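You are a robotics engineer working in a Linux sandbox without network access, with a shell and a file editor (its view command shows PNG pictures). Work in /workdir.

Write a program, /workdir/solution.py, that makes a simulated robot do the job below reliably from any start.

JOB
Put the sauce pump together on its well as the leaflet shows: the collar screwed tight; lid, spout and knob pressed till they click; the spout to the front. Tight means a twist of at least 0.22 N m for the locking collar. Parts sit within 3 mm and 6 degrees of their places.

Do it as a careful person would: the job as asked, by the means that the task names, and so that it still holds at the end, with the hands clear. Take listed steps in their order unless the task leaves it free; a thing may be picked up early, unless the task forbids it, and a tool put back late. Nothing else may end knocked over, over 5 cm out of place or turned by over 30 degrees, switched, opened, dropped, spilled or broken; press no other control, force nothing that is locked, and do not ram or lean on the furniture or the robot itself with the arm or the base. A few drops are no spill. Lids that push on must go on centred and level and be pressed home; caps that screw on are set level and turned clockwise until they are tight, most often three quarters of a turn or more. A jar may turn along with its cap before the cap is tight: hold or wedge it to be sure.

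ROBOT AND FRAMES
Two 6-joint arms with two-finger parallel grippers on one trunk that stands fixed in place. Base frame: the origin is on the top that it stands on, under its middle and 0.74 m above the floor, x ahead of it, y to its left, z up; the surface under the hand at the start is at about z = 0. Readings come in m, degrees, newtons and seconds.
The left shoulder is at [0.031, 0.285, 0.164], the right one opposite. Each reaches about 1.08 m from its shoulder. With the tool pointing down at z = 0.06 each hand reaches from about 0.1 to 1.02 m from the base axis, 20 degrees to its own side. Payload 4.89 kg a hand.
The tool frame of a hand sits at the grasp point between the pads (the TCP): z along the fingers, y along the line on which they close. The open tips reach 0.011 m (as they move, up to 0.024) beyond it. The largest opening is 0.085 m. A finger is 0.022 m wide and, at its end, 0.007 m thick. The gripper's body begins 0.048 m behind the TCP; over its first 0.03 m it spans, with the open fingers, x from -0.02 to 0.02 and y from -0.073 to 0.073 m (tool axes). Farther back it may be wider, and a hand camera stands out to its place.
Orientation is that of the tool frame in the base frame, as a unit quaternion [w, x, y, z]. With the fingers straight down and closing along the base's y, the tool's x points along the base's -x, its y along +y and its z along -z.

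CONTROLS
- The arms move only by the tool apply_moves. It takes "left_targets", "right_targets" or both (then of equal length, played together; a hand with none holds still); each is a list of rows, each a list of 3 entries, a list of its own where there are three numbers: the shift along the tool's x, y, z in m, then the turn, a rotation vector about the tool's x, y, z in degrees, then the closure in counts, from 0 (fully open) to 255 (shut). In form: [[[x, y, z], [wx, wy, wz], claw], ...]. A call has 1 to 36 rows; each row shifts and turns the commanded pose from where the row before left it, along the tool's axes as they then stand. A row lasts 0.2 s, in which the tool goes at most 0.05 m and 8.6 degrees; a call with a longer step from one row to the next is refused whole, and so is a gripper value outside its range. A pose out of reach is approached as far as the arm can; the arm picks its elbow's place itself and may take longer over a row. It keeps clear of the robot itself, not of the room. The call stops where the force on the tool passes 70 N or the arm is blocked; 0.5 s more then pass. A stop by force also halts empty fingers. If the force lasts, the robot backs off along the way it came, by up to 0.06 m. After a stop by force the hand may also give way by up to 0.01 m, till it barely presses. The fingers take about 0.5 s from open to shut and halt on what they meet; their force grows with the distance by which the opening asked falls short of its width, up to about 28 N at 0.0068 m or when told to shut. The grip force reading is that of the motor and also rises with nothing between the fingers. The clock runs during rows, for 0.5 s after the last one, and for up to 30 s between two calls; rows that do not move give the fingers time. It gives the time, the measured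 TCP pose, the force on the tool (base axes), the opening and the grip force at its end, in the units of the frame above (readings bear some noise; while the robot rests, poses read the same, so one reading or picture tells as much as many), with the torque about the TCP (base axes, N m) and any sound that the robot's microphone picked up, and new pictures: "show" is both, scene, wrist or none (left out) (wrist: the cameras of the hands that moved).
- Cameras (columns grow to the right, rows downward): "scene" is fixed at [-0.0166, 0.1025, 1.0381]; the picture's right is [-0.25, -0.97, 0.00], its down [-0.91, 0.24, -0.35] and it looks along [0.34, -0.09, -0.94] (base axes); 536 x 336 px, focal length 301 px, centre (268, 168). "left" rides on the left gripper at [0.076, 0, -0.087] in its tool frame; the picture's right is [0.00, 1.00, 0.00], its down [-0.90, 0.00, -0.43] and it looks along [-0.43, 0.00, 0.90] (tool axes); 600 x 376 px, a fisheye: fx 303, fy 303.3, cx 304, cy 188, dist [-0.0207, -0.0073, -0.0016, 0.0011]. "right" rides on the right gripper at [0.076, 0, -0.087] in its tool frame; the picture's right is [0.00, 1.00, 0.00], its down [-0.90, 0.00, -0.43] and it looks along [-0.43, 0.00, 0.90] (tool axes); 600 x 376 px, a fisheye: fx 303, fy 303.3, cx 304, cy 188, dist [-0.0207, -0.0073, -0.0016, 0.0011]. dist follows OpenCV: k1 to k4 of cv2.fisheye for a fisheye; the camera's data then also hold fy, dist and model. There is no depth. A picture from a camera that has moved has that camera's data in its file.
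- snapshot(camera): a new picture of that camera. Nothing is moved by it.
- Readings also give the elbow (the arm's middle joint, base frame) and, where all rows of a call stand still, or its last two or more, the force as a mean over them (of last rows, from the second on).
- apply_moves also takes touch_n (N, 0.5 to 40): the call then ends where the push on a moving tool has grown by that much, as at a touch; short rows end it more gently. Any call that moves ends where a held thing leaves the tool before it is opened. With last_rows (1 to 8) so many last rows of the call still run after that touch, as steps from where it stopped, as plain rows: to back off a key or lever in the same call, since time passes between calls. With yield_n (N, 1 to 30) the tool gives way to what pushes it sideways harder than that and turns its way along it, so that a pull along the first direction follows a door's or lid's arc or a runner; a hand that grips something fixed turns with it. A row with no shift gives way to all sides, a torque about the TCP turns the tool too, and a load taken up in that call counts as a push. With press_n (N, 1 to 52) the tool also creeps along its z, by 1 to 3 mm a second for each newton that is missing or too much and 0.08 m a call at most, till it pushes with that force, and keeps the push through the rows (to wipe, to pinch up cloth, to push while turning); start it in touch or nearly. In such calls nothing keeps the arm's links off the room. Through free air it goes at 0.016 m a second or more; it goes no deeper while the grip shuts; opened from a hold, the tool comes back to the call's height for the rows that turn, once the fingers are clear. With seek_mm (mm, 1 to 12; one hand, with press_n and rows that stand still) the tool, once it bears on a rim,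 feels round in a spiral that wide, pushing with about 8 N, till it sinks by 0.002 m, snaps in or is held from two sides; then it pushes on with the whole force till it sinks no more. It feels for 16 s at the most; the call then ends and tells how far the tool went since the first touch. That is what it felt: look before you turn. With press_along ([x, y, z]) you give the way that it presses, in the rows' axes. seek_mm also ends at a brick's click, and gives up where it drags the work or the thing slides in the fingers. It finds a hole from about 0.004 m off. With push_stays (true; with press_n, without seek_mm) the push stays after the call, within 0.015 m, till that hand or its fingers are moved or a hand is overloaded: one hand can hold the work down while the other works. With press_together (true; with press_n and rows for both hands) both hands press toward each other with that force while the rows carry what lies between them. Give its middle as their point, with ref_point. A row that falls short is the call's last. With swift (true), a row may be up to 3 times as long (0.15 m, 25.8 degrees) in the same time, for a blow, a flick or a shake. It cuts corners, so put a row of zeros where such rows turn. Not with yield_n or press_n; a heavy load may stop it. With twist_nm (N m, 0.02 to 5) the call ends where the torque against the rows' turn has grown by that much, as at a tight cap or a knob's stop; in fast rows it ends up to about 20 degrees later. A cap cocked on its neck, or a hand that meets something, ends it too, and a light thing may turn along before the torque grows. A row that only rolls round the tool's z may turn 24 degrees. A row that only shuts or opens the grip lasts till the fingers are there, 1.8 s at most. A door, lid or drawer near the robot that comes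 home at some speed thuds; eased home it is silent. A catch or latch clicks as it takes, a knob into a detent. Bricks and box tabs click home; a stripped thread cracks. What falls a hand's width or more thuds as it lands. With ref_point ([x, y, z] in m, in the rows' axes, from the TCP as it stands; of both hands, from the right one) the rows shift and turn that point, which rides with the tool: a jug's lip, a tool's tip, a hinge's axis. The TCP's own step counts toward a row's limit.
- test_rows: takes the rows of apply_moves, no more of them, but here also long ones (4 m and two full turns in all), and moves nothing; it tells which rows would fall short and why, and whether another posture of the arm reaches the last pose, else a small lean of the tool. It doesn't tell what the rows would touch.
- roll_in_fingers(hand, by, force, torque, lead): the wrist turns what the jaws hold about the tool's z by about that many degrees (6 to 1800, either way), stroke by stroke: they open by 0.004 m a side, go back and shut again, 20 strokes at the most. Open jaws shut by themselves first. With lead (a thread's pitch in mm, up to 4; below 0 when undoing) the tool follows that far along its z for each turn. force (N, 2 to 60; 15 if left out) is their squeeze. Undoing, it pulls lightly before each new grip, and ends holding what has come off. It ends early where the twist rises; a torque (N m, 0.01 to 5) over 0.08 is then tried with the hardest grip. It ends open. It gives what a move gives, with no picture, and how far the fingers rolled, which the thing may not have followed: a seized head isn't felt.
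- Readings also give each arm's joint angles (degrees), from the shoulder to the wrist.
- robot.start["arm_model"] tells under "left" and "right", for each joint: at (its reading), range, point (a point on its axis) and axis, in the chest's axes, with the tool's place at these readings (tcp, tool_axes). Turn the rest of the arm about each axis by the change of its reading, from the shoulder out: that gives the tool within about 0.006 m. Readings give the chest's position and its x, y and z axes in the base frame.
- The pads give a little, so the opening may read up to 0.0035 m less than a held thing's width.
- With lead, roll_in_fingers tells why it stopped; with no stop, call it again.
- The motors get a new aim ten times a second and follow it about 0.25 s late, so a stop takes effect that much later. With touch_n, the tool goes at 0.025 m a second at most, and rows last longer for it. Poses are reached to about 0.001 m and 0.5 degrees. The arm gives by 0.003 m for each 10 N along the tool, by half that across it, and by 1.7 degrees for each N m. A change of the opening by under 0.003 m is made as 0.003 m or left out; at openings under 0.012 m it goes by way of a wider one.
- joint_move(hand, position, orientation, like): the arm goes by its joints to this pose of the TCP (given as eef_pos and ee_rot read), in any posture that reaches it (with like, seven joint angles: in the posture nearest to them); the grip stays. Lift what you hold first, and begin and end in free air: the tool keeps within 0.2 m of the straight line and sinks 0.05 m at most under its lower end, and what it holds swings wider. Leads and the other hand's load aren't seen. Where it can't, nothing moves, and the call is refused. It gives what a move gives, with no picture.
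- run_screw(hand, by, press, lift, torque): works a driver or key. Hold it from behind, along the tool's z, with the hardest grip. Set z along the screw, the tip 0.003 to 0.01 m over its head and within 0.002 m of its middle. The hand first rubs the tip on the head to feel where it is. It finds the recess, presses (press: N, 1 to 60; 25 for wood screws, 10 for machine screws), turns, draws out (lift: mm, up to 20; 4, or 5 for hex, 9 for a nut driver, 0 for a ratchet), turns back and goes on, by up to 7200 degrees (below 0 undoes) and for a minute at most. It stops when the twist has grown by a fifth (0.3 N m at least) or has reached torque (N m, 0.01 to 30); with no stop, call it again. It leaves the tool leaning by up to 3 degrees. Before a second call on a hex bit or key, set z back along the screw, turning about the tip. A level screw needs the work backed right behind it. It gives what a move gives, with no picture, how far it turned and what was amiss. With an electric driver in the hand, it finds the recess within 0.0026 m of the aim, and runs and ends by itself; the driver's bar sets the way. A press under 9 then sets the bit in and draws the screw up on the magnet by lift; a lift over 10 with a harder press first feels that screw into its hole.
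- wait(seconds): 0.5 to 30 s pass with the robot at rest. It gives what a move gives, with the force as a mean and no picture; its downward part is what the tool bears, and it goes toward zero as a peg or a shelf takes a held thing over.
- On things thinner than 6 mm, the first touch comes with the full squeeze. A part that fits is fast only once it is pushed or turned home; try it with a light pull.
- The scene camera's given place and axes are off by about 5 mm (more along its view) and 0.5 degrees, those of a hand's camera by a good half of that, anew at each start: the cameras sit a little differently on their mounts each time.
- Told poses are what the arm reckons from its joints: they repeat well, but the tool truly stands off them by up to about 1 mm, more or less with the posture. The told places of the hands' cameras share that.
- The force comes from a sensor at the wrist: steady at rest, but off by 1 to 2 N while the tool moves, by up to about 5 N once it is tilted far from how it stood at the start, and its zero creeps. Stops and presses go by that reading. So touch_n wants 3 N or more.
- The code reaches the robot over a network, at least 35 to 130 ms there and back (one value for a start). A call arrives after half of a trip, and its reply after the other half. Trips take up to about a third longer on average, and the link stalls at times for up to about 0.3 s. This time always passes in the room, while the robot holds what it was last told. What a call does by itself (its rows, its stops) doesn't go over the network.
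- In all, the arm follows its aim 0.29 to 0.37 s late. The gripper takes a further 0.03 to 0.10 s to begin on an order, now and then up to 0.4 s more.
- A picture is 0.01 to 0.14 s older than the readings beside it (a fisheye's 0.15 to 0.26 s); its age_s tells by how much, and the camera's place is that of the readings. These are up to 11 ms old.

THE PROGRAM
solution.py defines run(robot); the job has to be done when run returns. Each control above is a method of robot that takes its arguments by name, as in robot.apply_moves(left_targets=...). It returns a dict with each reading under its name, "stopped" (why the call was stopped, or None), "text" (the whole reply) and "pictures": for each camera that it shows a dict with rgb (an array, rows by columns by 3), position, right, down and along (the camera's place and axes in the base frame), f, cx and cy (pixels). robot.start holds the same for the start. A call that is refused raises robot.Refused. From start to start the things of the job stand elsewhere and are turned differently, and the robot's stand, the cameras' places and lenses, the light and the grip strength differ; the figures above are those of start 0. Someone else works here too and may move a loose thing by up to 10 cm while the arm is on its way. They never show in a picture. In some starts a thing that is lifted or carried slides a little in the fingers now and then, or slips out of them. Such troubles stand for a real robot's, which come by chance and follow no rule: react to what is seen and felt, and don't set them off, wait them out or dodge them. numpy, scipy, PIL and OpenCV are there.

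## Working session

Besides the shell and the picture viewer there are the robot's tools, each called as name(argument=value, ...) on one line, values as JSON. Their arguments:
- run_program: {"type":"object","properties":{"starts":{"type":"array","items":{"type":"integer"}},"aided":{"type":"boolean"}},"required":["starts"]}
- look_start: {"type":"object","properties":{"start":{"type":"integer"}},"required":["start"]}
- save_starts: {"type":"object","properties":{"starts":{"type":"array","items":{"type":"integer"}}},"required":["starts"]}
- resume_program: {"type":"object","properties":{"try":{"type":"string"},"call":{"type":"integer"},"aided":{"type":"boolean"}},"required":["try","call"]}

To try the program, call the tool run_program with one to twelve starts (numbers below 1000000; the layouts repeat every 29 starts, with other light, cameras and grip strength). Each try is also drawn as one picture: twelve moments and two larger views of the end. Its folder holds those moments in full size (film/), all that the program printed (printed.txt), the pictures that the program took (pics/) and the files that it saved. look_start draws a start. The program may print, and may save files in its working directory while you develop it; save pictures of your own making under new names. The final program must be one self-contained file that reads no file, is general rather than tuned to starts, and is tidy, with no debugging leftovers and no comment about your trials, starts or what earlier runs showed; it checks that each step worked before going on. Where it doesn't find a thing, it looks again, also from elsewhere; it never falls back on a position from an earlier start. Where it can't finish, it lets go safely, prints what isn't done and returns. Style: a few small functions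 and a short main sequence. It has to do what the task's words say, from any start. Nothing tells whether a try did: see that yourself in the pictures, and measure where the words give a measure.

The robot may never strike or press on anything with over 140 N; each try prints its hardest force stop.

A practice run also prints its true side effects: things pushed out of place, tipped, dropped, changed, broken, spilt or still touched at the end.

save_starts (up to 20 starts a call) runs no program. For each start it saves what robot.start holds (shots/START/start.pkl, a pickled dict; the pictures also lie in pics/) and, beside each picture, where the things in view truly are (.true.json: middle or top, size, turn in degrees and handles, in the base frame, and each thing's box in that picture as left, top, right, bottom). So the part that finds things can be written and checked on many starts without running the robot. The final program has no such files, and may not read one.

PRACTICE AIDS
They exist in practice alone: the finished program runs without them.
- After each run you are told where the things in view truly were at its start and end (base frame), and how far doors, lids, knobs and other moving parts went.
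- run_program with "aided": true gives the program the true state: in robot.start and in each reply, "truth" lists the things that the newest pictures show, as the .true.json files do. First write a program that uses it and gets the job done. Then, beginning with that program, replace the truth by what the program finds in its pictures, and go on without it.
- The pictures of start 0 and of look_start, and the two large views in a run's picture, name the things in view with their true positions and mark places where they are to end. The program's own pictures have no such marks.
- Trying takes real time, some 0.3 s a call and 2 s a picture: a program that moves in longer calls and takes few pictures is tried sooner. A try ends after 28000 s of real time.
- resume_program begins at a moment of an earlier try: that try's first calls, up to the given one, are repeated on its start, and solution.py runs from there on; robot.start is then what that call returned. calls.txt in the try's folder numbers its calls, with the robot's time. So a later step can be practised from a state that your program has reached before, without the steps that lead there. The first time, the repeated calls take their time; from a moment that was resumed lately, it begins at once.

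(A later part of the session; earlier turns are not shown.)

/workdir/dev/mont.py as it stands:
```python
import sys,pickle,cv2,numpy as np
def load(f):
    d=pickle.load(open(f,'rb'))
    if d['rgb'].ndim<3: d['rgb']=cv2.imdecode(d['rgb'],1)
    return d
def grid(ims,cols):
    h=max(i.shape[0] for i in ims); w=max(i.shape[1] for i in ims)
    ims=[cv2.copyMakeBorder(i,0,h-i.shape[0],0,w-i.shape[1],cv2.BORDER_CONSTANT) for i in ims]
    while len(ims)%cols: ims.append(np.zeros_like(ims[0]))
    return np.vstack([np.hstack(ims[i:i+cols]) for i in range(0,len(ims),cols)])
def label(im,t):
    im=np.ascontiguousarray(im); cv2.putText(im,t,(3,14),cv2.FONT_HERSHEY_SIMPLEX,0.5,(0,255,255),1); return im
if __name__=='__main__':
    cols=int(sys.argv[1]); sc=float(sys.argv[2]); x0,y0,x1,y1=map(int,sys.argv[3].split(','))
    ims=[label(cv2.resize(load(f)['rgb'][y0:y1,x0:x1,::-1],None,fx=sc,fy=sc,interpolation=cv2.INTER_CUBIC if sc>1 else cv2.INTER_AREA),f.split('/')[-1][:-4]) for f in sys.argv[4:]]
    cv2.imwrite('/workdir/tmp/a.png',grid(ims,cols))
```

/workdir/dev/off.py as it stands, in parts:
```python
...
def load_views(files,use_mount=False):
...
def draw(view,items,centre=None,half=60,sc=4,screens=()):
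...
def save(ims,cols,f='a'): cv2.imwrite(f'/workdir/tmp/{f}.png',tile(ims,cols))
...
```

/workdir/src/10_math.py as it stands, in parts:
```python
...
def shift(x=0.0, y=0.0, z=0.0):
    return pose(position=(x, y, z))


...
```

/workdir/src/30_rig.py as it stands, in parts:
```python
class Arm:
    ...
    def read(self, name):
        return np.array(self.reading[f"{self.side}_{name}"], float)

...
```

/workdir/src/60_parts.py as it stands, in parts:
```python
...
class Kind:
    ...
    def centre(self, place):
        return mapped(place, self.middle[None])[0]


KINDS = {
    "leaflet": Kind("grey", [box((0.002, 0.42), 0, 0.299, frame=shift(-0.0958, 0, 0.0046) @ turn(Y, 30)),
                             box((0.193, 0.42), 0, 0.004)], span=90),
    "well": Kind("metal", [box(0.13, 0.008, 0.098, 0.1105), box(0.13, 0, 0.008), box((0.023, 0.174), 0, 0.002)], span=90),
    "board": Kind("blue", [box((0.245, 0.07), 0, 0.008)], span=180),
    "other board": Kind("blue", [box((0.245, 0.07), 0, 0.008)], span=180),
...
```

View /workdir/runs/030_start0/film.png

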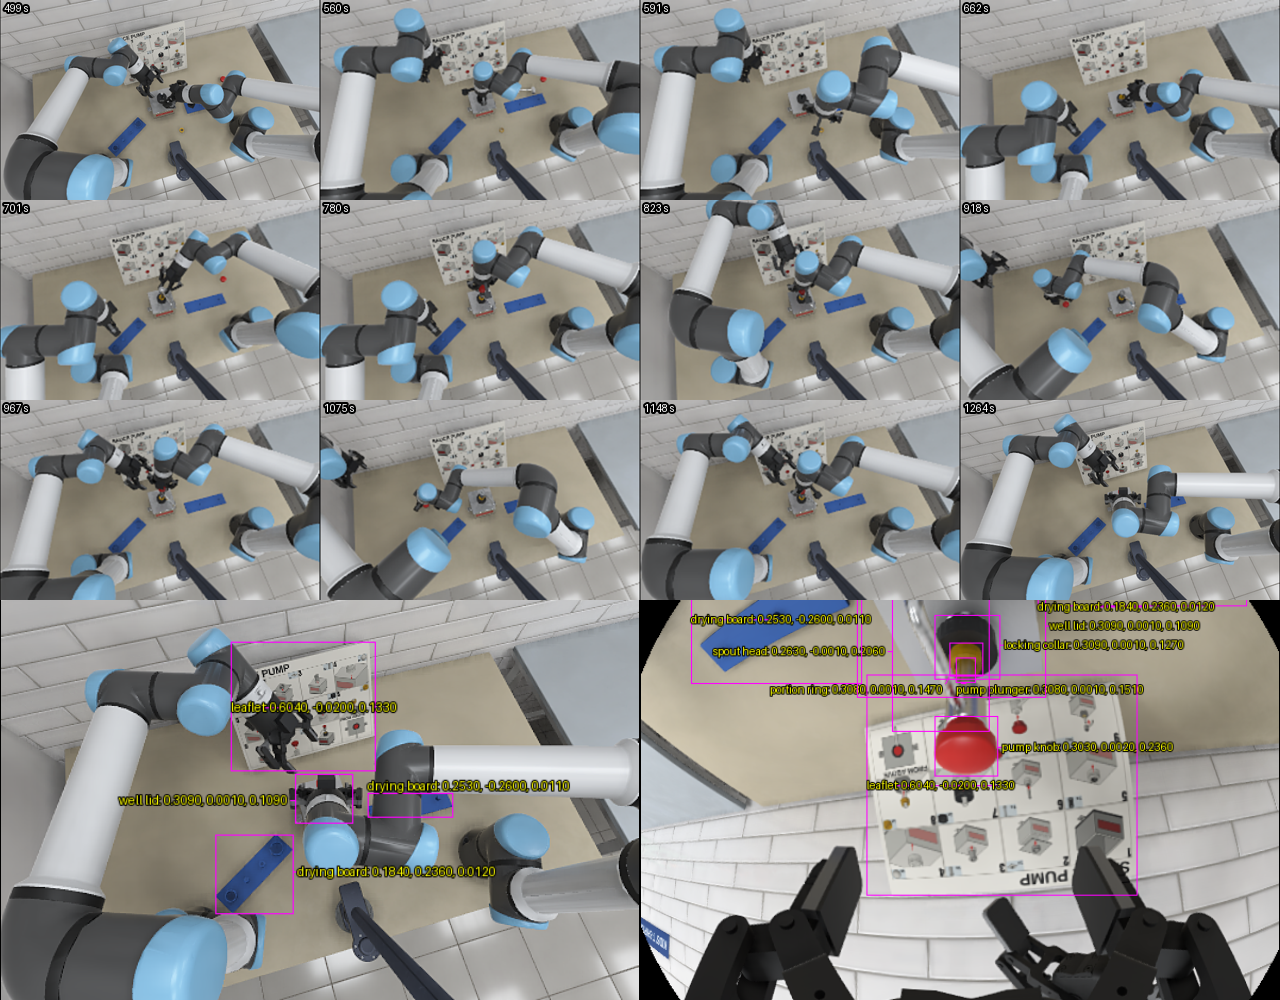

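```bash
cd /workdir && grep -v "  view" runs/030_start0/log.txt | cut -c1-230 | sed -n '225,330p'
```

```text
 1224   #392 r {'right': 3} c 0 tcp [403.4 316.  114.7] F [ 0.4  0.1 -0.5] Tz 0.0 o 85.0 q6 -110.9 | 
 1224 > fit_part knob
 1224 > locate see_knob
 1232   #393 r {'right': 36} c 0 tcp [407.8 295.5 199. ] F [0.7 0.1 0.6] Tz 0.01 o 85.0 q6 93.0 | 
 1235   #394 r {'right': 12} c 0 tcp [407.6 291.4  88.9] F [0.3 0.2 0.4] Tz 0.02 o 85.0 q6 129.2 | 
 1243   #396 r {'right': 26} c 0 tcp [396.7 315.5  95.2] F [-0.1  0.8  0.3] Tz -0.03 o 85.0 q6 11.2 | 
 1246 search knob 2 0.82 [399.5 320.7   9.6] t0.1 y-1 TRUE [400. 321.  13.] t0 y-105.0 foot 0.0
 1247 plan knob ('right', 'hand tilt', 0, 'held', '[ 0. -0. 31.] t180.0 y-135', 0.016)
 1253   #398 l {'left_': 15} c 0 tcp [456.8 494.6 365.9] F [ 0.9 -0.3 -0.2] Tz 0.0 o 84.7 q6 -151.5 | 
 1255   #399 r {'right': 6} c 0 tcp [399.2 320.2  83.8] F [0.2 0.5 0.1] Tz 0.01 o 85.0 q6 11.7 | 
 1257 still_there True TRUE [400. 321.  13.] t0 y-105.0 foot 0.0
 1258   #401 r {'right': 3} c 94 tcp [399.2 320.3  83.8] F [0.3 0.7 0.3] Tz 0.01 o 53.9 q6 11.7 | 
 1260   #402 r {'right': 3} c 94 tcp [399.5 321.4  83.7] F [0.5 0.2 0.3] Tz 0.02 o 53.9 q6 11.0 | 
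 1263   #403 r {'right': 13, 'touch': 6} c 94 tcp [399.3 320.8  29.2] F [ 0.5 -0.1  0.7] Tz 0.02 o 53.9 q6 11.5 | 
 1265   #404 r {'right': 3} c 255 tcp [399.3 320.8  29.3] F [0.3 0.5 0.7] Tz 0.02 o 37.7 q6 11.5 | 
 1268   #405 r {'right': 8} c 255 tcp [399.  320.8  84.5] F [ 0.7  0.  -0.2] Tz 0.0 o 37.7 q6 11.5 | 
 1272   #406 r {'right': 17} c 255 tcp [307.7   0.8 274.7] F [0.6 0.  0.3] Tz 0.0 o 37.7 q6 14.0 | 
 1272 > measure_held held_knob
 1280   #408 l {'left_': 17} c 0 tcp [356.9  49.4 330.3] F [ 0.3  0.8 -2. ] Tz 0.08 o 84.7 q6 -130.1 | 
 1281 best_fit 2 [307.8   0.7 243.7] t0.2 y-15 -> [306.4  -0.5 244.8] t3.4 y-15 0.57 ['TRUE [308.   1. 259.] t0 y-120.0 foot 0.246']
 1283   #410 r {'right': 3} c 255 tcp [308.    0.3 276. ] F [0.1 0.5 0.3] Tz 0.0 o 37.7 q6 14.5 | 
 1285   #411 r {'right': 3} c 255 tcp [308.    0.1 274.8] F [-0.2  0.2  0. ] Tz 0.0 o 37.7 q6 14.5 | 
 1288   #412 r {'right': 8, 'touch': 6} c 255 tcp [308.5   0.8 260.7] F [-0.1 -0.4  1.4] Tz 0.02 o 37.7 q6 14.5 | stopped in row 7 (right hand): the force on the tool changed by as much as was asked; the commanded pose now lies on
 1344   #413 r {'right': 4, 'press': [0.06, 0.01, 1.0], 'seek_': 4} c 255 tcp [307.5   1.9 260.7] F [0.7 0.1 8. ] Tz 0.01 o 37.7 q6 15.3 | the right tool went since the first touch: [-0.0011, 0.0007, -0.0001]
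 1349   #414 r {'right': 5, 'touch': 6} c 255 tcp [308.3   2.1 260.3] F [ 0.  -0.2  1. ] Tz 0.01 o 37.7 q6 14.8 | stopped in row 3 (right hand): the force on the tool changed by as much as was asked; the commanded pose now lies on
 1349 lower False 6.7
 1351   #415 r {'right': 3} c 255 tcp [308.2   1.5 275. ] F [0.2 0.3 0. ] Tz -0.02 o 37.7 q6 14.9 | 
 1353   #416 r {'right': 3} c 255 tcp [307.3   0.8 275.7] F [0.5 0.4 0.2] Tz 0.01 o 37.7 q6 14.2 | 
 1353 > measure_held held_knob
 1357   #418 l {'left_': 3} c 0 tcp [356.5  48.5 332.8] F [-0.6  0.8 -2.7] Tz 0.13 o 84.7 q6 -130.0 | 
 1358 best_fit 2 [307.6   0.2 245.6] t0.1 y-15 -> [307.2   0.3 245.6] t2.9 y-15 0.56 ['TRUE [308.   1. 260.] t0 y-120.0 foot 0.246']
 1360   #420 r {'right': 3} c 255 tcp [306.5  -0.2 275.7] F [-0.1  0.1  0.3] Tz 0.0 o 37.7 q6 14.8 | 
 1362   #421 r {'right': 3} c 255 tcp [307.6   0.3 274.5] F [-0.3 -0.1  0.2] Tz 0.01 o 37.7 q6 14.8 | 
 1365   #422 r {'right': 8, 'touch': 6} c 255 tcp [307.9   0.7 260.6] F [-0.3  0.2  1.4] Tz 0.01 o 37.7 q6 14.8 | stopped in row 7 (right hand): the force on the tool changed by as much as was asked; the commanded pose now lies on
 1429   #423 r {'right': 4, 'press': [0.11, 0.02, 0.99], 'seek_': 4} c 255 tcp [306.5   1.5 260.5] F [0.4 0.4 8. ] Tz 0.0 o 37.7 q6 15.4 | the right tool went since the first touch: [-0.0015, 0.0004, -0.0002]
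 1433   #424 r {'right': 4, 'touch': 6} c 255 tcp [307.5   2.4 259.3] F [0.  0.1 0. ] Tz 0.0 o 37.7 q6 15.1 | stopped in row 3 (right hand): the force on the tool changed by as much as was asked; the commanded pose now lies on the
 1433 lower False 5.7
 1435   #425 r {'right': 4} c 255 tcp [307.3   2.2 276.2] F [-0.5  0.3  0.2] Tz -0.01 o 37.7 q6 15.1 | 
 1436   #426 r {'right': 3} c 255 tcp [307.    0.4 275. ] F [0.4 0.2 0.3] Tz 0.0 o 37.7 q6 15.1 | 
 1436 > measure_held held_knob
 1441   #428 l {'left_': 3} c 0 tcp [357.6  49.2 332.1] F [-0.5  0.5 -2.9] Tz 0.11 o 84.7 q6 -130.1 | 
 1443 best_fit 2 [308.5   0.3 244.9] t0.2 y-15 -> [306.3  -0.6 245.7] t11.1 y-16 0.52 ['TRUE [309.   1. 260.] t8 y-120.0 foot 0.243']
 1446   #430 r {'right': 4} c 255 tcp [304.4  -2.1 274.3] F [-0.1  0.7 -0.2] Tz -0.03 o 37.7 q6 15.6 | 
 1446 > measure_held held_knob
 1451   #432 l {'left_': 3} c 0 tcp [357.3  48.2 332.9] F [-0.8  0.8 -2.1] Tz 0.15 o 84.7 q6 -130.3 | 
 1453 best_fit 2 [308.3  -0.3 245.3] t0.6 y-15 -> [308.4  -0.3 245. ] t1.4 y-16 0.52 ['TRUE [309.   0. 259.] t3 y-119.0 foot 0.245']
 1455   #434 r {'right': 3} c 255 tcp [304.4  -0.4 274.1] F [-0.5  0.7 -0.2] Tz -0.04 o 37.7 q6 15.0 | 
 1457   #435 r {'right': 3} c 255 tcp [304.1  -1.3 274.9] F [-0.6  0.7  0. ] Tz -0.04 o 37.7 q6 15.5 | 
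 1463   #436 r {'right': 8, 'touch': 6} c 255 tcp [304.3  -1.5 251.7] F [-0.6  0.6  1.1] Tz -0.01 o 37.7 q6 15.5 | 
 1463 lower True -1.2
 1467   #437 r {'right': 3} c 255 tcp [304.1  -1.3 251.6] F [-0.5  0.6  3. ] Tz -0.01 o 37.7 q6 15.5 | 
 1473   #438 r {'right': 3} c 255 tcp [303.8  -1.  250.9] F [-0.7  0.6  5.5] Tz 0.0 o 37.7 q6 15.5 | 
 1478   #439 r {'right': 3} c 255 tcp [303.8  -0.8 250.7] F [-0.6  0.   9.3] Tz 0.01 o 37.7 q6 15.6 | 
 1483   #440 r {'right': 3} c 255 tcp [303.9  -0.6 250.6] F [-0.8  0.  11.4] Tz -0.01 o 37.7 q6 15.6 | 
 1487   #441 r {'right': 3} c 255 tcp [303.9  -0.2 250.4] F [-0.9  0.  13.2] Tz -0.01 o 37.7 q6 15.6 | 
 1492   #442 r {'right': 3} c 255 tcp [304.2  -0.4 250.2] F [-1.1  0.1 15.5] Tz 0.0 o 37.7 q6 15.6 | 
 1497   #443 r {'right': 3} c 255 tcp [304.1  -0.2 249.6] F [-1.6  0.8 17.5] Tz 0.0 o 37.7 q6 15.6 | heard: snap
 1502   #444 r {'right': 3} c 106 tcp [304.   -0.2 249.7] F [-0.9  0.7  0.2] Tz -0.03 o 49.9 q6 15.5 | 
 1505   #445 r {'right': 8} c 106 tcp [282.6  -9.4 317.6] F [-0.7  0.8  0. ] Tz -0.05 o 49.9 q6 17.0 | 
 1507   #446 r {'right': 3} c 0 tcp [282.6  -9.3 317.5] F [-0.6  0.4 -0.4] Tz -0.03 o 84.7 q6 17.0 | 
 1507 > inspect on_knob
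 1510   #447 l {'left_': 6} c 0 tcp [328.9  12.  323. ] F [ 1.   1.  -2.4] Tz 0.07 o 84.7 q6 -132.3 | 
 1517   #449 l {'left_': 8} c 0 tcp [322.8 113.8 366.1] F [-0.2 -0.9  1.2] Tz 0.02 o 84.7 q6 -132.1 | 
 1519   #450 r {'right': 6} c 0 tcp [287.1 -13.1 323.3] F [-1.4  1.  -0.5] Tz -0.16 o 84.7 q6 16.5 | 
 1521 best_fit 2 [308.3   1.  222. ] t0.7 y-16 -> [309.2   1.7 219.1] t0.4 y-16 0.58 ['TRUE [309.   1. 235.] t1 y-119.0 foot 0.222']
 1521 STATE knob call 451
 1521 > aim_spout aim
 1521 > inspect on_spout
 1523   #452 r {'right': 3} c 0 tcp [260.3 -27.4 330.2] F [-0.6  1.2 -0.1] Tz -0.12 o 84.7 q6 18.4 | 
 1529   #454 l {'left_': 14} c 0 tcp [347.4  39.7 330.4] F [-0.2  0.1 -2.2] Tz 0.06 o 84.7 q6 -122.8 | 
 1534 best_fit 2 [308.3   0.1 188. ] t2.2 y-163 -> [310.9   2.4 188.8] t2.6 y-161 0.28 ['TRUE [275. -24. 209.] t1 y-54.0 foot 0.187']
 1536   #456 r {'right': 9} c 0 tcp [249.1 -19.6 276.6] F [ 0.8 -0.4  0.5] Tz 0.02 o 84.7 q6 28.2 | 
 1538   #457 r {'right': 3} c 165 tcp [249.2 -19.6 276.5] F [ 0.6 -0.1  0.5] Tz 0.02 o 30.4 q6 28.2 | 
 1543   #458 r {'right': 12, 'touch': 6} c 165 tcp [248.8 -20.8 234.2] F [0.4 0.3 1.1] Tz 0.02 o 30.4 q6 28.2 | stopped in row 11 (right hand): the force on the tool changed by as much as was asked; the commanded pose now lies on 
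 1549   #459 r {'right': 3} c 216 tcp [248.8 -20.9 234.4] F [-0.2  0.   1. ] Tz 0.02 o 13.6 q6 28.2 | 
 1557   #460 r {'right': 6} c 216 tcp [246.    0.3 227.2] F [-0.1 -0.4  0.7] Tz 0.02 o 13.6 q6 49.6 | 
 1560   #461 r {'right': 3} c 165 tcp [246.    0.3 227.2] F [-0.1 -0.1  1.1] Tz 0.01 o 30.4 q6 49.6 | 
 1563   #462 r {'right': 6} c 165 tcp [245.8   0.5 277. ] F [0.  0.3 0.1] Tz -0.01 o 30.4 q6 49.7 | 
 1565   #463 r {'right': 3} c 0 tcp [245.8   0.6 276.9] F [-0.1  0.2  0.3] Tz -0.01 o 85.0 q6 49.7 | 
 1565 > inspect on_spout
 1568   #464 l {'left_': 3} c 0 tcp [347.4  39.7 330.4] F [-0.1  0.  -2.3] Tz 0.05 o 84.7 q6 -122.8 | 
 1574   #466 r {'right': 9} c 0 tcp [254.6  14.  330.3] F [-1.8  0.9 -0.3] Tz -0.02 o 85.0 q6 81.1 | 
 1577 best_fit 2 [308.3   0.1 188. ] t0.0 y180 -> [305.7   0.9 188.4] t1.9 y-178 0.37 ['TRUE [263.  -2. 206.] t5 y-86.0 foot 0.179']
 1579   #468 r {'right': 9} c 0 tcp [245.9  -1.2 277.5] F [0.5 0.1 0.8] Tz 0.01 o 85.0 q6 47.3 | 
 1581   #469 r {'right': 3} c 165 tcp [245.9  -1.2 277.4] F [0.4 0.4 0.8] Tz 0.02 o 29.9 q6 47.3 | 
 1584   #470 r {'right': 13, 'touch': 6} c 165 tcp [246.4  -2.9 226. ] F [ 0.3 -0.1  0.8] Tz 0.03 o 29.9 q6 47.1 | 
 1586   #471 r {'right': 3} c 216 tcp [246.5  -2.9 226.1] F [-0.1 -0.4  1. ] Tz 0.02 o 13.3 q6 46.9 | 
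 1589   #472 r {'right': 3} c 216 tcp [246.1   0.4 227. ] F [0.1 0.7 0.8] Tz 0.01 o 13.3 q6 49.2 | 
 1591   #473 r {'right': 3} c 165 tcp [246.1   0.4 227. ] F [-0.2  0.6  0.7] Tz 0.01 o 29.9 q6 49.2 | 
 1594   #474 r {'right': 6} c 165 tcp [246.    0.4 277.1] F [-0.4 -0.2  0.5] Tz 0.0 o 29.9 q6 49.2 | 
 1595   #475 r {'right': 3} c 0 tcp [246.1   0.4 277. ] F [-0.2  0.1  0.3] Tz 0.0 o 84.7 q6 49.2 | 
 1595 > inspect on_spout
 1598   #476 l {'left_': 3} c 0 tcp [348.3  39.6 329.4] F [-0.7  0.9 -2.2] Tz 0.14 o 84.7 q6 -122.9 | 
 1604   #478 r {'right': 9} c 0 tcp [254.1  14.3 331. ] F [-1.8  1.1 -0.6] Tz -0.06 o 84.7 q6 81.2 | 
 1607 best_fit 2 [308.3   0.1 188. ] t0.0 y180 -> [306.6   0.8 188.3] t2.7 y-178 0.39 ['TRUE [263.  -1. 206.] t5 y-87.0 foot 0.18']
 1609   #480 r {'right': 9} c 0 tcp [246.7  -1.7 276.2] F [-0.3 -0.3  0.4] Tz 0.03 o 84.7 q6 46.9 | 
 1611   #481 r {'right': 3} c 165 tcp [246.7  -1.7 276.2] F [-0.1 -0.5  0.4] Tz 0.03 o 29.9 q6 46.9 | 
 1614   #482 r {'right': 12, 'touch': 6} c 165 tcp [246.   -2.5 227.7] F [-0.4  0.1  0.9] Tz 0.03 o 29.9 q6 46.8 | 
 1616   #483 r {'right': 3} c 216 tcp [246.   -2.5 227.7] F [-0.4  0.1  0.9] Tz 0.02 o 13.3 q6 46.8 | 
 1619   #484 r {'right': 3} c 216 tcp [245.6   0.6 226.7] F [ 0.3 -0.1  0.3] Tz 0.01 o 13.3 q6 49.4 | 
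 1622   #485 r {'right': 3} c 165 tcp [245.6   0.6 226.7] F [0.5 0.3 0.5] Tz 0.02 o 29.9 q6 49.4 | 
 1624   #486 r {'right': 6} c 165 tcp [246.1   1.  276.4] F [0.1 0.4 0.1] Tz 0.01 o 29.9 q6 49.5 | 
 1626   #487 r {'right': 3} c 0 tcp [246.1   1.  276.4] F [ 0.1  0.5 -0.1] Tz 0.01 o 85.0 q6 49.5 | 
 1626 > inspect on_spout
 1629   #488 l {'left_': 3} c 0 tcp [348.1  39.5 330.5] F [-1.   0.8 -2.1] Tz 0.15 o 84.7 q6 -122.9 | 
 1636   #490 r {'right': 9} c 0 tcp [254.4  14.3 330.4] F [-1.7  1.  -0.2] Tz -0.04 o 85.0 q6 80.7 | 
```

```bash
cd /workdir && ls runs | head -80 | tr '\n' ' '; grep -l "knob" runs/0[01]*/printed.txt; for f in $(grep -l "knob" runs/0[01]*/printed.txt | tail -3); do echo == $f; tail -25 $f | cut -c1-260; done
```

```text
002_start1 004_start0 005_start0 006_start0 006_start3 007_start0 007_start24 007_start3 008_start0 009_start0 010_start0 011_start0 012_start0 013_start0 014_start0 015_start0 016_start0 017_start0 018_start0 019_start0 020_start0 021_start1 021_start10 021_start11 021_start12 021_start13 021_start2 021_start4 021_start5 021_start6 021_start7 021_start8 021_start9 022_start14 022_start16 022_start19 022_start20 022_start21 022_start23 022_start25 022_start26 022_start27 023_start20 024_start23 025_start16 025_start20 025_start27 026_start0 027_start0 027_start1 027_start4 028_start0 029_start0 030_start0 runs/004_start0/printed.txt
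runs/017_start0/printed.txt
== runs/004_start0/printed.txt
/workdir/runs/004_start0 solution.py
['Refused', 'start']
[{'name': 'pump barrel', 'centre': [0.37, 0.299, 0.048], 'size': [0.041, 0.041, 0.095], 'yaw': 31.0, 'tilt': 0, 'foot_top_z': [0.0, 0.095]}, {'name': 'pump spring', 'centre': [0.366, 0.1, 0.025], 'size': [0.022, 0.022, 0.05], 'yaw': -179.0, 'tilt': 0, 'foot_to
[ 0.7119  0.     -0.6987]
time: 9.9
left_eef_pos: [0.3995, 0.4499, 0.35]
left_ee_rot: [0.0, 0.0, 1.0, 0.0]
left_force: [0.3, -0.7, 0.0]
left_torque: [0.11, 0.04, 0.0]
left_opening: 0.0853
left_grip_force: 0.0
left_joint angles: [-28.2, -24.6, 0.0, 108.5, 84.0, 90.0, -28.2]
left_elbow: [-0.092, 0.33, 0.5509]
right_eef_pos: [0.52, 0.0802, 0.1615]
right_ee_rot: [0.174, 0.001, 0.985, -0.003]
right_force: [-1.0, 1.1, -0.5]
right_torque: [-0.12, -0.17, -0.04]
right_opening: 0.0853
right_grip_force: 0.1
right_joint angles: [40.7, 24.1, 0.0, 94.9, 134.2, 103.2, 39.1]
right_elbow: [0.1871, -0.302, 0.5522]
right joints allow a turn about the tool's z of: [130.0, -210.0]
chest position: [0.0, -0.0, 0.1638]
chest axes: [[1.0, 0.0001, 0.0], [-0.0001, 1.0, 0.0], [0.0, 0.0, 1.0]]
== runs/017_start0/printed.txt
turn tcp [ 0.3079 -0.0002  0.2242] F [1.  0.1 0.2] T [-0.03  0.11  0.01] open 0.0281 | 
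[('pump plunger', [0.308, 0.0, 0.151], 99.0, 0, [0.098, 0.203]), ('spout head', [0.265, 0.0, 0.209], -90.0, 0, [0.187, 0.231])]
open tcp [ 0.308  -0.0003  0.2241] F [ 0.7  0.3 -0.2] T [-0.01  0.1   0.01] open 0.0415 | 
[('pump plunger', [0.308, 0.0, 0.151], 99.0, 0, [0.098, 0.203]), ('spout head', [0.265, 0.0, 0.209], -90.0, 0, [0.188, 0.231])]
refine knob [ 0.5375  0.1847 -2.0717] 0.73
plan knob left 0
claw 95 0.0531
down tcp [ 0.372  -0.4233  0.0292] F [ 0.2 -0.6  0.1] T [0.07 0.04 0.02] open 0.0531 | 
grip tcp [ 0.3721 -0.4234  0.0293] F [ 0.4 -0.8  0.3] T [0.1  0.06 0.02] open 0.0371 | 
lift tcp [ 0.3714 -0.4234  0.0886] F [ 0.3 -0.2  0.4] T [0.02 0.04 0.01] open 0.0371 | 
seat 0.25299953124803815
lower tcp [ 0.3094 -0.0001  0.2578] F [ 0.4 -0.2 -0.1] T [0.01 0.06 0.01] open 0.0371 | stopped in row 8 (left hand): the force on the tool changed by as much as was asked; the commanded pose now lies on the row's line, as far along as the tool got
[('spout head', [0.267, 0.0, 0.21], -90.0, 0, [0.188, 0.232]), ('pump knob', [0.31, 0.0, 0.242], 179.0, 1, [0.229, 0.255])]
step tcp [ 0.3093 -0.0003  0.2555] F [-0.3 -0.5  0. ] T [ 0.06 -0.02  0.02] open 0.0371 | 
step tcp [ 0.3091 -0.0002  0.2538] F [ 0.3 -0.2  0. ] T [0.02 0.08 0.02] open 0.0371 | 
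[('spout head', [0.266, 0.0, 0.21], -90.0, 0, [0.188, 0.232]), ('pump knob', [0.31, 0.0, 0.238], 179.0, 1, [0.225, 0.251])]
step tcp [ 0.309  -0.0002  0.2521] F [-0.4 -0.3  1.8] T [0.1  0.   0.01] open 0.0371 | 
step tcp [ 0.309  -0.0002  0.2519] F [-0.7 -0.2  5.2] T [ 0.14 -0.02  0.01] open 0.0371 | 
[('spout head', [0.266, 0.0, 0.21], -90.0, 0, [0.188, 0.232]), ('pump knob', [0.31, 0.0, 0.236], 179.0, 1, [0.223, 0.25])]
step tcp [ 0.3091 -0.0004  0.2518] F [-1.   0.   9.8] T [0.14 0.02 0.01] open 0.0371 | 
step tcp [ 0.3093 -0.0007  0.2516] F [-1.3  0.  14.8] T [0.13 0.02 0.01] open 0.0371 | 
[('spout head', [0.267, -0.001, 0.21], -90.0, 1, [0.188, 0.232]), ('pump knob', [0.31, -0.001, 0.236], 179.0, 1, [0.223, 0.249])]
step tcp [ 0.3093 -0.0005  0.2507] F [-0.4  0.4 18.3] T [0.08 0.18 0.02] open 0.0371 | heard: snap
press12 tcp [ 0.3095 -0.      0.2508] F [-0.2 -1.4 10.6] T [0.09 0.17 0.02] open 0.0371 | 
open tcp [0.3094 0.0001 0.2509] F [ 1.  -0.9  0.2] T [0.11 0.15 0.01] open 0.0519 | 
```

```bash
cd /workdir && cat dev/off.py | head -70; python3 - <<'EOF'
import pickle,glob
for f in sorted(glob.glob('/workdir/runs/030_start0/v*.pkl')):
    d=pickle.load(open(f,'rb'))
    print(f.split('/')[-1][:-4], d['calls'], [(o['name'].split()[-1][:4],[round(1000*c) for c in o['centre']],o['tilt'],o['yaw']) for o in d['truth'] or [] if o['name'].split()[-1] in('plunger','head','knob') and o['centre'][2]>0.1])
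EOF
```

```text
# offline helpers: exec the sources, load recorded views
import sys,glob,pickle,time,json
sys.path.insert(0,'/workdir/dev')
from mont import load,label
from mont import grid as tile
for _f in sorted(glob.glob('/workdir/src/[0-9]*.py')): exec(compile(open(_f).read(),_f,'exec'))
np.set_printoptions(precision=4, suppress=True, linewidth=170)
def load_views(files,use_mount=False):
    reading,ob={}, {}
    L,R=(Arm(None,s,reading,ob) for s in SIDES); L.other,R.other=R,L
    A={'left':L,'right':R}; out=[]
    for f in files:
        d=load(f); reading.update(d['state'])
        if use_mount: A[d['hand']].mount=d['mount']; A[d['hand']].offset=d.get('offset',np.eye(4))
        v=View(A[d['hand']],d); v.name=f.split('/')[-1][:-4]; v.state=d['state']; v.d=d; v.tool=A[d['hand']].tool; out.append(v)
    return out
def draw(view,items,centre=None,half=60,sc=4,screens=()):
    im=view.picture['rgb'][:,:,::-1]
    if centre is None: x0,y0,sc=0,0,sc; crop=im
    else:
        c=view.project(np.array(centre)[None])[0]; x0,y0=int(c[0]-half),int(c[1]-half)
        crop=cv2.getRectSubPix(np.ascontiguousarray(im),(2*half,2*half),(x0+half-.5,y0+half-.5))
    out=cv2.resize(crop,None,fx=sc,fy=sc,interpolation=cv2.INTER_CUBIC)
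    for shape,T in items:
        for p in Edges(shape,T,view,screens).spots:
            q=(p-(x0,y0)+.5)*sc-.5
            if sc>1.5: cv2.circle(out,(int(q[0]*16),int(q[1]*16)),14,(0,255,0),-1,cv2.LINE_AA,4)
            elif 0<=q[1]<out.shape[0]-1 and 0<=q[0]<out.shape[1]-1: out[int(q[1]+.5),int(q[0]+.5)]=(0,255,0)
    return label(out,view.name)
def save(ims,cols,f='a'): cv2.imwrite(f'/workdir/tmp/{f}.png',tile(ims,cols))
def start_truth(s):
    T={}
    for k in (s%29,s%29+29):
        for f in glob.glob(f'/workdir/shots/{k}/pics/*.true.json'):
            for o in json.load(open(f))['things']: T[o['name'].split()[-1]]=o
    return T
def run_truth(d):
    """name -> truth of the first picture that lists it"""
    T=dict(start_truth(int(d.split('start')[1]))); T.pop('board',0); B=[]
    for f in sorted(glob.glob(d+'/v*.pkl'))[::-1]:
        for o in load(f).get('truth') or []:
            n=o['name'].split()[-1]
            if n=='board': n='rack' if o['size'][2]>0.0225 or o['centre'][2]>0.0115 else 'board'
            T[n]=o
    T['spout']=T.pop('head'); return T
SURVEYS=sorted(glob.glob('/workdir/runs/02[12]_*')+glob.glob('/workdir/runs/007*'),key=lambda d:int(d.split('start')[1]))
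SHAPES={n:k.shape for n,k in KINDS.items()}
def true_middle(T,name):
    if name in BOARDS: return None
    return np.array(T[name]['centre']) if name in T else None
v001_on_collar 221 [('plun', [308, 0, 151], 0, 17.0)]
v002_on_collar 224 [('plun', [308, 0, 151], 0, 17.0)]
v003_see_ring 226 [('plun', [308, 0, 151], 0, 17.0)]
v004_see_ring 228 [('plun', [308, 0, 151], 0, 17.0)]
v005_ring 230 [('plun', [308, 0, 151], 0, 17.0)]
v006_held_ring 238 [('plun', [308, 0, 151], 0, 17.0)]
v007_held_ring 240 [('plun', [308, 0, 151], 0, 17.0)]
v008_on_ring 249 [('plun', [308, 0, 151], 0, 17.0)]
v009_on_ring 251 [('plun', [308, 0, 151], 0, 17.0)]
v010_see_spout 253 [('plun', [308, 0, 151], 0, 17.0)]
v011_see_spout 255 [('plun', [308, 0, 151], 0, 17.0)]
v012_spout 257 [('plun', [308, 0, 151], 0, 17.0)]
v013_held_spout 264 [('plun', [308, 0, 151], 0, 17.0), ('head', [268, -11, 239], 1, -75.0)]
v014_held_spout 266 [('plun', [308, 0, 151], 0, 17.0), ('head', [268, -11, 239], 1, -75.0)]
v015_on_spout 282 [('plun', [308, 0, 151], 2, 22.0), ('head', [265, -13, 208], 3, -73.0)]
v016_on_spout 284 [('plun', [308, 0, 151], 2, 22.0), ('head', [265, -13, 208], 3, -73.0)]
v017_see_knob 286 [('plun', [308, 0, 151], 2, 22.0), ('head', [265, -13, 208], 3, -73.0)]
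v018_see_knob 288 [('plun', [308, 0, 151], 2, 22.0), ('head', [265, -13, 208], 3, -73.0)]
v019_knob 290 [('plun', [308, 0, 151], 2, 22.0), ('head', [265, -13, 208], 3, -73.0)]
v020_held_knob 298 [('plun', [308, 0, 151], 2, 22.0), ('head', [265, -13, 208], 3, -73.0), ('knob', [308, 0, 260], 1, -121.0)]
v021_held_knob 300 [('plun', [308, 0, 151], 2, 22.0), ('head', [265, -13, 208], 3, -73.0), ('knob', [308, 0, 260], 1, -121.0)]
v022_held_knob 308 [('plun', [308, 1, 151], 2, 25.0), ('head', [266, -15, 207], 4, -70.0), ('knob', [309, 1, 259], 1, -120.0)]
v023_held_knob 310 [('plun', [308, 1, 151], 2, 25.0), ('head', [266, -15, 207], 4, -70.0), ('knob', [309, 1, 259], 1, -120.0)]
v024_held_knob 318 [('plun', [308, 0, 151], 2, 25.0), ('head', [266, -16, 207], 3, -69.0), ('knob', [309, 0, 260], 2, -120.0)]
v025_held_knob 320 [('plun', [308, 0, 151], 2, 25.0), ('head', [266, -16, 207], 3, -69.0), ('knob', [309, 0, 260], 2, -120.0)]
v026_held_knob 330 [('plun', [308, 0, 151], 2, 28.0), ('head', [266, -18, 207], 3, -66.0)]
v027_held_knob 332 [('plun', [308, 0, 151], 2, 28.0), ('head', [266, -18, 207], 3, -66.0)]
v028_see_knob 341 [('plun', [308, 0, 151], 2, 28.0), ('head', [266, -18, 207], 3, -66.0)]
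v029_see_knob 343 [('plun', [308, 0, 151], 2, 28.0), ('head', [266, -18, 207], 3, -66.0)]
v030_knob 345 [('plun', [308, 0, 151], 2, 28.0), ('head', [266, -18, 207], 3, -66.0)]
v031_held_knob 352 [('plun', [308, 0, 151], 2, 28.0), ('head', [266, -18, 207], 3, -66.0), ('knob', [307, 0, 259], 0, -120.0)]
v032_held_knob 354 [('plun', [308, 0, 151], 2, 28.0), ('head', [266, -18, 207], 3, -66.0), ('knob', [307, 0, 259], 0, -120.0)]
v033_held_knob 362 [('plun', [308, 0, 151], 2, 30.0), ('head', [267, -20, 207], 4, -64.0), ('knob', [310, 0, 262], 2, -120.0)]
v034_held_knob 364 [('plun', [308, 0, 151], 2, 30.0), ('head', [267, -20, 207], 4, -64.0), ('knob', [310, 0, 262], 2, -120.0)]
v035_held_knob 372 [('plun', [308, 0, 151], 3, 32.0), ('head', [267, -22, 207], 5, -62.0), ('knob', [310, -1, 262], 2, -120.0)]
v036_held_knob 374 [('plun', [308, 0, 151], 3, 32.0), ('head', [267, -22, 207], 5, -62.0), ('knob', [310, -1, 262], 2, -120.0)]
v037_held_knob 384 [('plun', [308, 0, 151], 3, 33.0), ('head', [268, -22, 207], 4, -61.0)]
v038_held_knob 386 [('plun', [308, 0, 151], 3, 33.0)]
v039_see_knob 395 [('plun', [308, 0, 151], 3, 33.0)]
v040_see_knob 397 [('plun', [308, 0, 151], 3, 33.0)]
v041_knob 400 [('plun', [308, 0, 151], 3, 33.0)]
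v042_held_knob 407 [('plun', [308, 0, 151], 3, 33.0), ('head', [268, -22, 207], 4, -61.0), ('knob', [308, 1, 259], 0, -120.0)]
v043_held_knob 409 [('plun', [308, 0, 151], 3, 33.0), ('head', [268, -22, 207], 4, -61.0), ('knob', [308, 1, 259], 0, -120.0)]
v044_held_knob 417 [('plun', [308, 0, 151], 2, 37.0), ('head', [269, -24, 207], 4, -58.0), ('knob', [308, 1, 260], 0, -120.0)]
v045_held_knob 419 [('plun', [308, 0, 151], 2, 37.0), ('head', [269, -24, 207], 4, -58.0), ('knob', [308, 1, 260], 0, -120.0)]
v046_held_knob 427 [('plun', [309, 1, 151], 0, 40.0), ('head', [274, -24, 208], 1, -54.0), ('knob', [309, 1, 260], 8, -120.0)]
v047_held_knob 429 [('plun', [309, 1, 151], 0, 40.0), ('head', [274, -24, 208], 1, -54.0), ('knob', [309, 1, 260], 8, -120.0)]
v048_held_knob 431 [('plun', [309, 1, 151], 0, 40.0), ('head', [274, -24, 208], 1, -54.0), ('knob', [309, 0, 259], 3, -119.0)]
v049_held_knob 433 [('plun', [309, 1, 151], 0, 40.0), ('head', [274, -24, 208], 1, -54.0), ('knob', [309, 0, 259], 3, -119.0)]
v050_on_knob 448 [('plun', [309, 1, 151], 0, 40.0), ('head', [275, -24, 209], 1, -54.0), ('knob', [309, 1, 235], 1, -119.0)]
v051_on_knob 451 [('plun', [309, 1, 151], 0, 40.0), ('head', [275, -24, 209], 1, -54.0), ('knob', [309, 1, 235], 1, -119.0)]
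v052_on_spout 453 [('plun', [309, 1, 151], 0, 40.0), ('head', [275, -24, 209], 1, -54.0), ('knob', [309, 1, 235], 1, -119.0)]
v053_on_spout 455 [('plun', [309, 1, 151], 0, 40.0), ('head', [275, -24, 209], 1, -54.0), ('knob', [309, 1, 235], 1, -119.0)]
v054_on_spout 465 [('plun', [308, 1, 151], 2, 10.0), ('head', [263, -2, 206], 5, -86.0), ('knob', [303, 2, 236], 5, -151.0)]
v055_on_spout 467 [('plun', [308, 1, 151], 2, 10.0), ('head', [263, -2, 206], 5, -86.0), ('knob', [303, 2, 236], 5, -151.0)]
v056_on_spout 477 [('plun', [308, 1, 151], 2, 9.0), ('head', [263, -1, 206], 5, -87.0), ('knob', [303, 2, 236], 5, -151.0)]
v057_on_spout 479 [('plun', [308, 1, 151], 2, 9.0), ('head', [263, -1, 206], 5, -87.0), ('knob', [303, 2, 236], 5, -151.0)]
v058_on_spout 489 [('plun', [308, 1, 151], 2, 9.0), ('head', [263, -1, 206], 5, -87.0), ('knob', [303, 2, 236], 5, -152.0)]
v059_on_spout 491 [('plun', [308, 1, 151], 2, 9.0), ('head', [263, -1, 206], 5, -87.0), ('knob', [303, 2, 236], 5, -152.0)]
```

```bash
cd /workdir && cat > dev/t28.py <<'EOF'
exec(open('/workdir/dev/off.py').read())
d='/workdir/runs/030_start0/'
ims=[]
for n,name,T in [(20,'knob',shift(.308,0,.247)),(21,'knob',shift(.308,0,.247)),(43,'knob',shift(.308,.001,.246)),(50,'knob',shift(.309,.001,.222)),(51,'knob',shift(.309,.001,.222)),(29,'knob',shift(.401,.320,0))]:
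    v=load_views(glob.glob(d+f'v{n:03d}*'),True)[0]
    ims.append(draw(v,[(KINDS[name].shape,T)],KINDS[name].centre(T),half=65,sc=4))
save(ims,3)
EOF
python3 dev/t28.py
```

```text
(no output)
```

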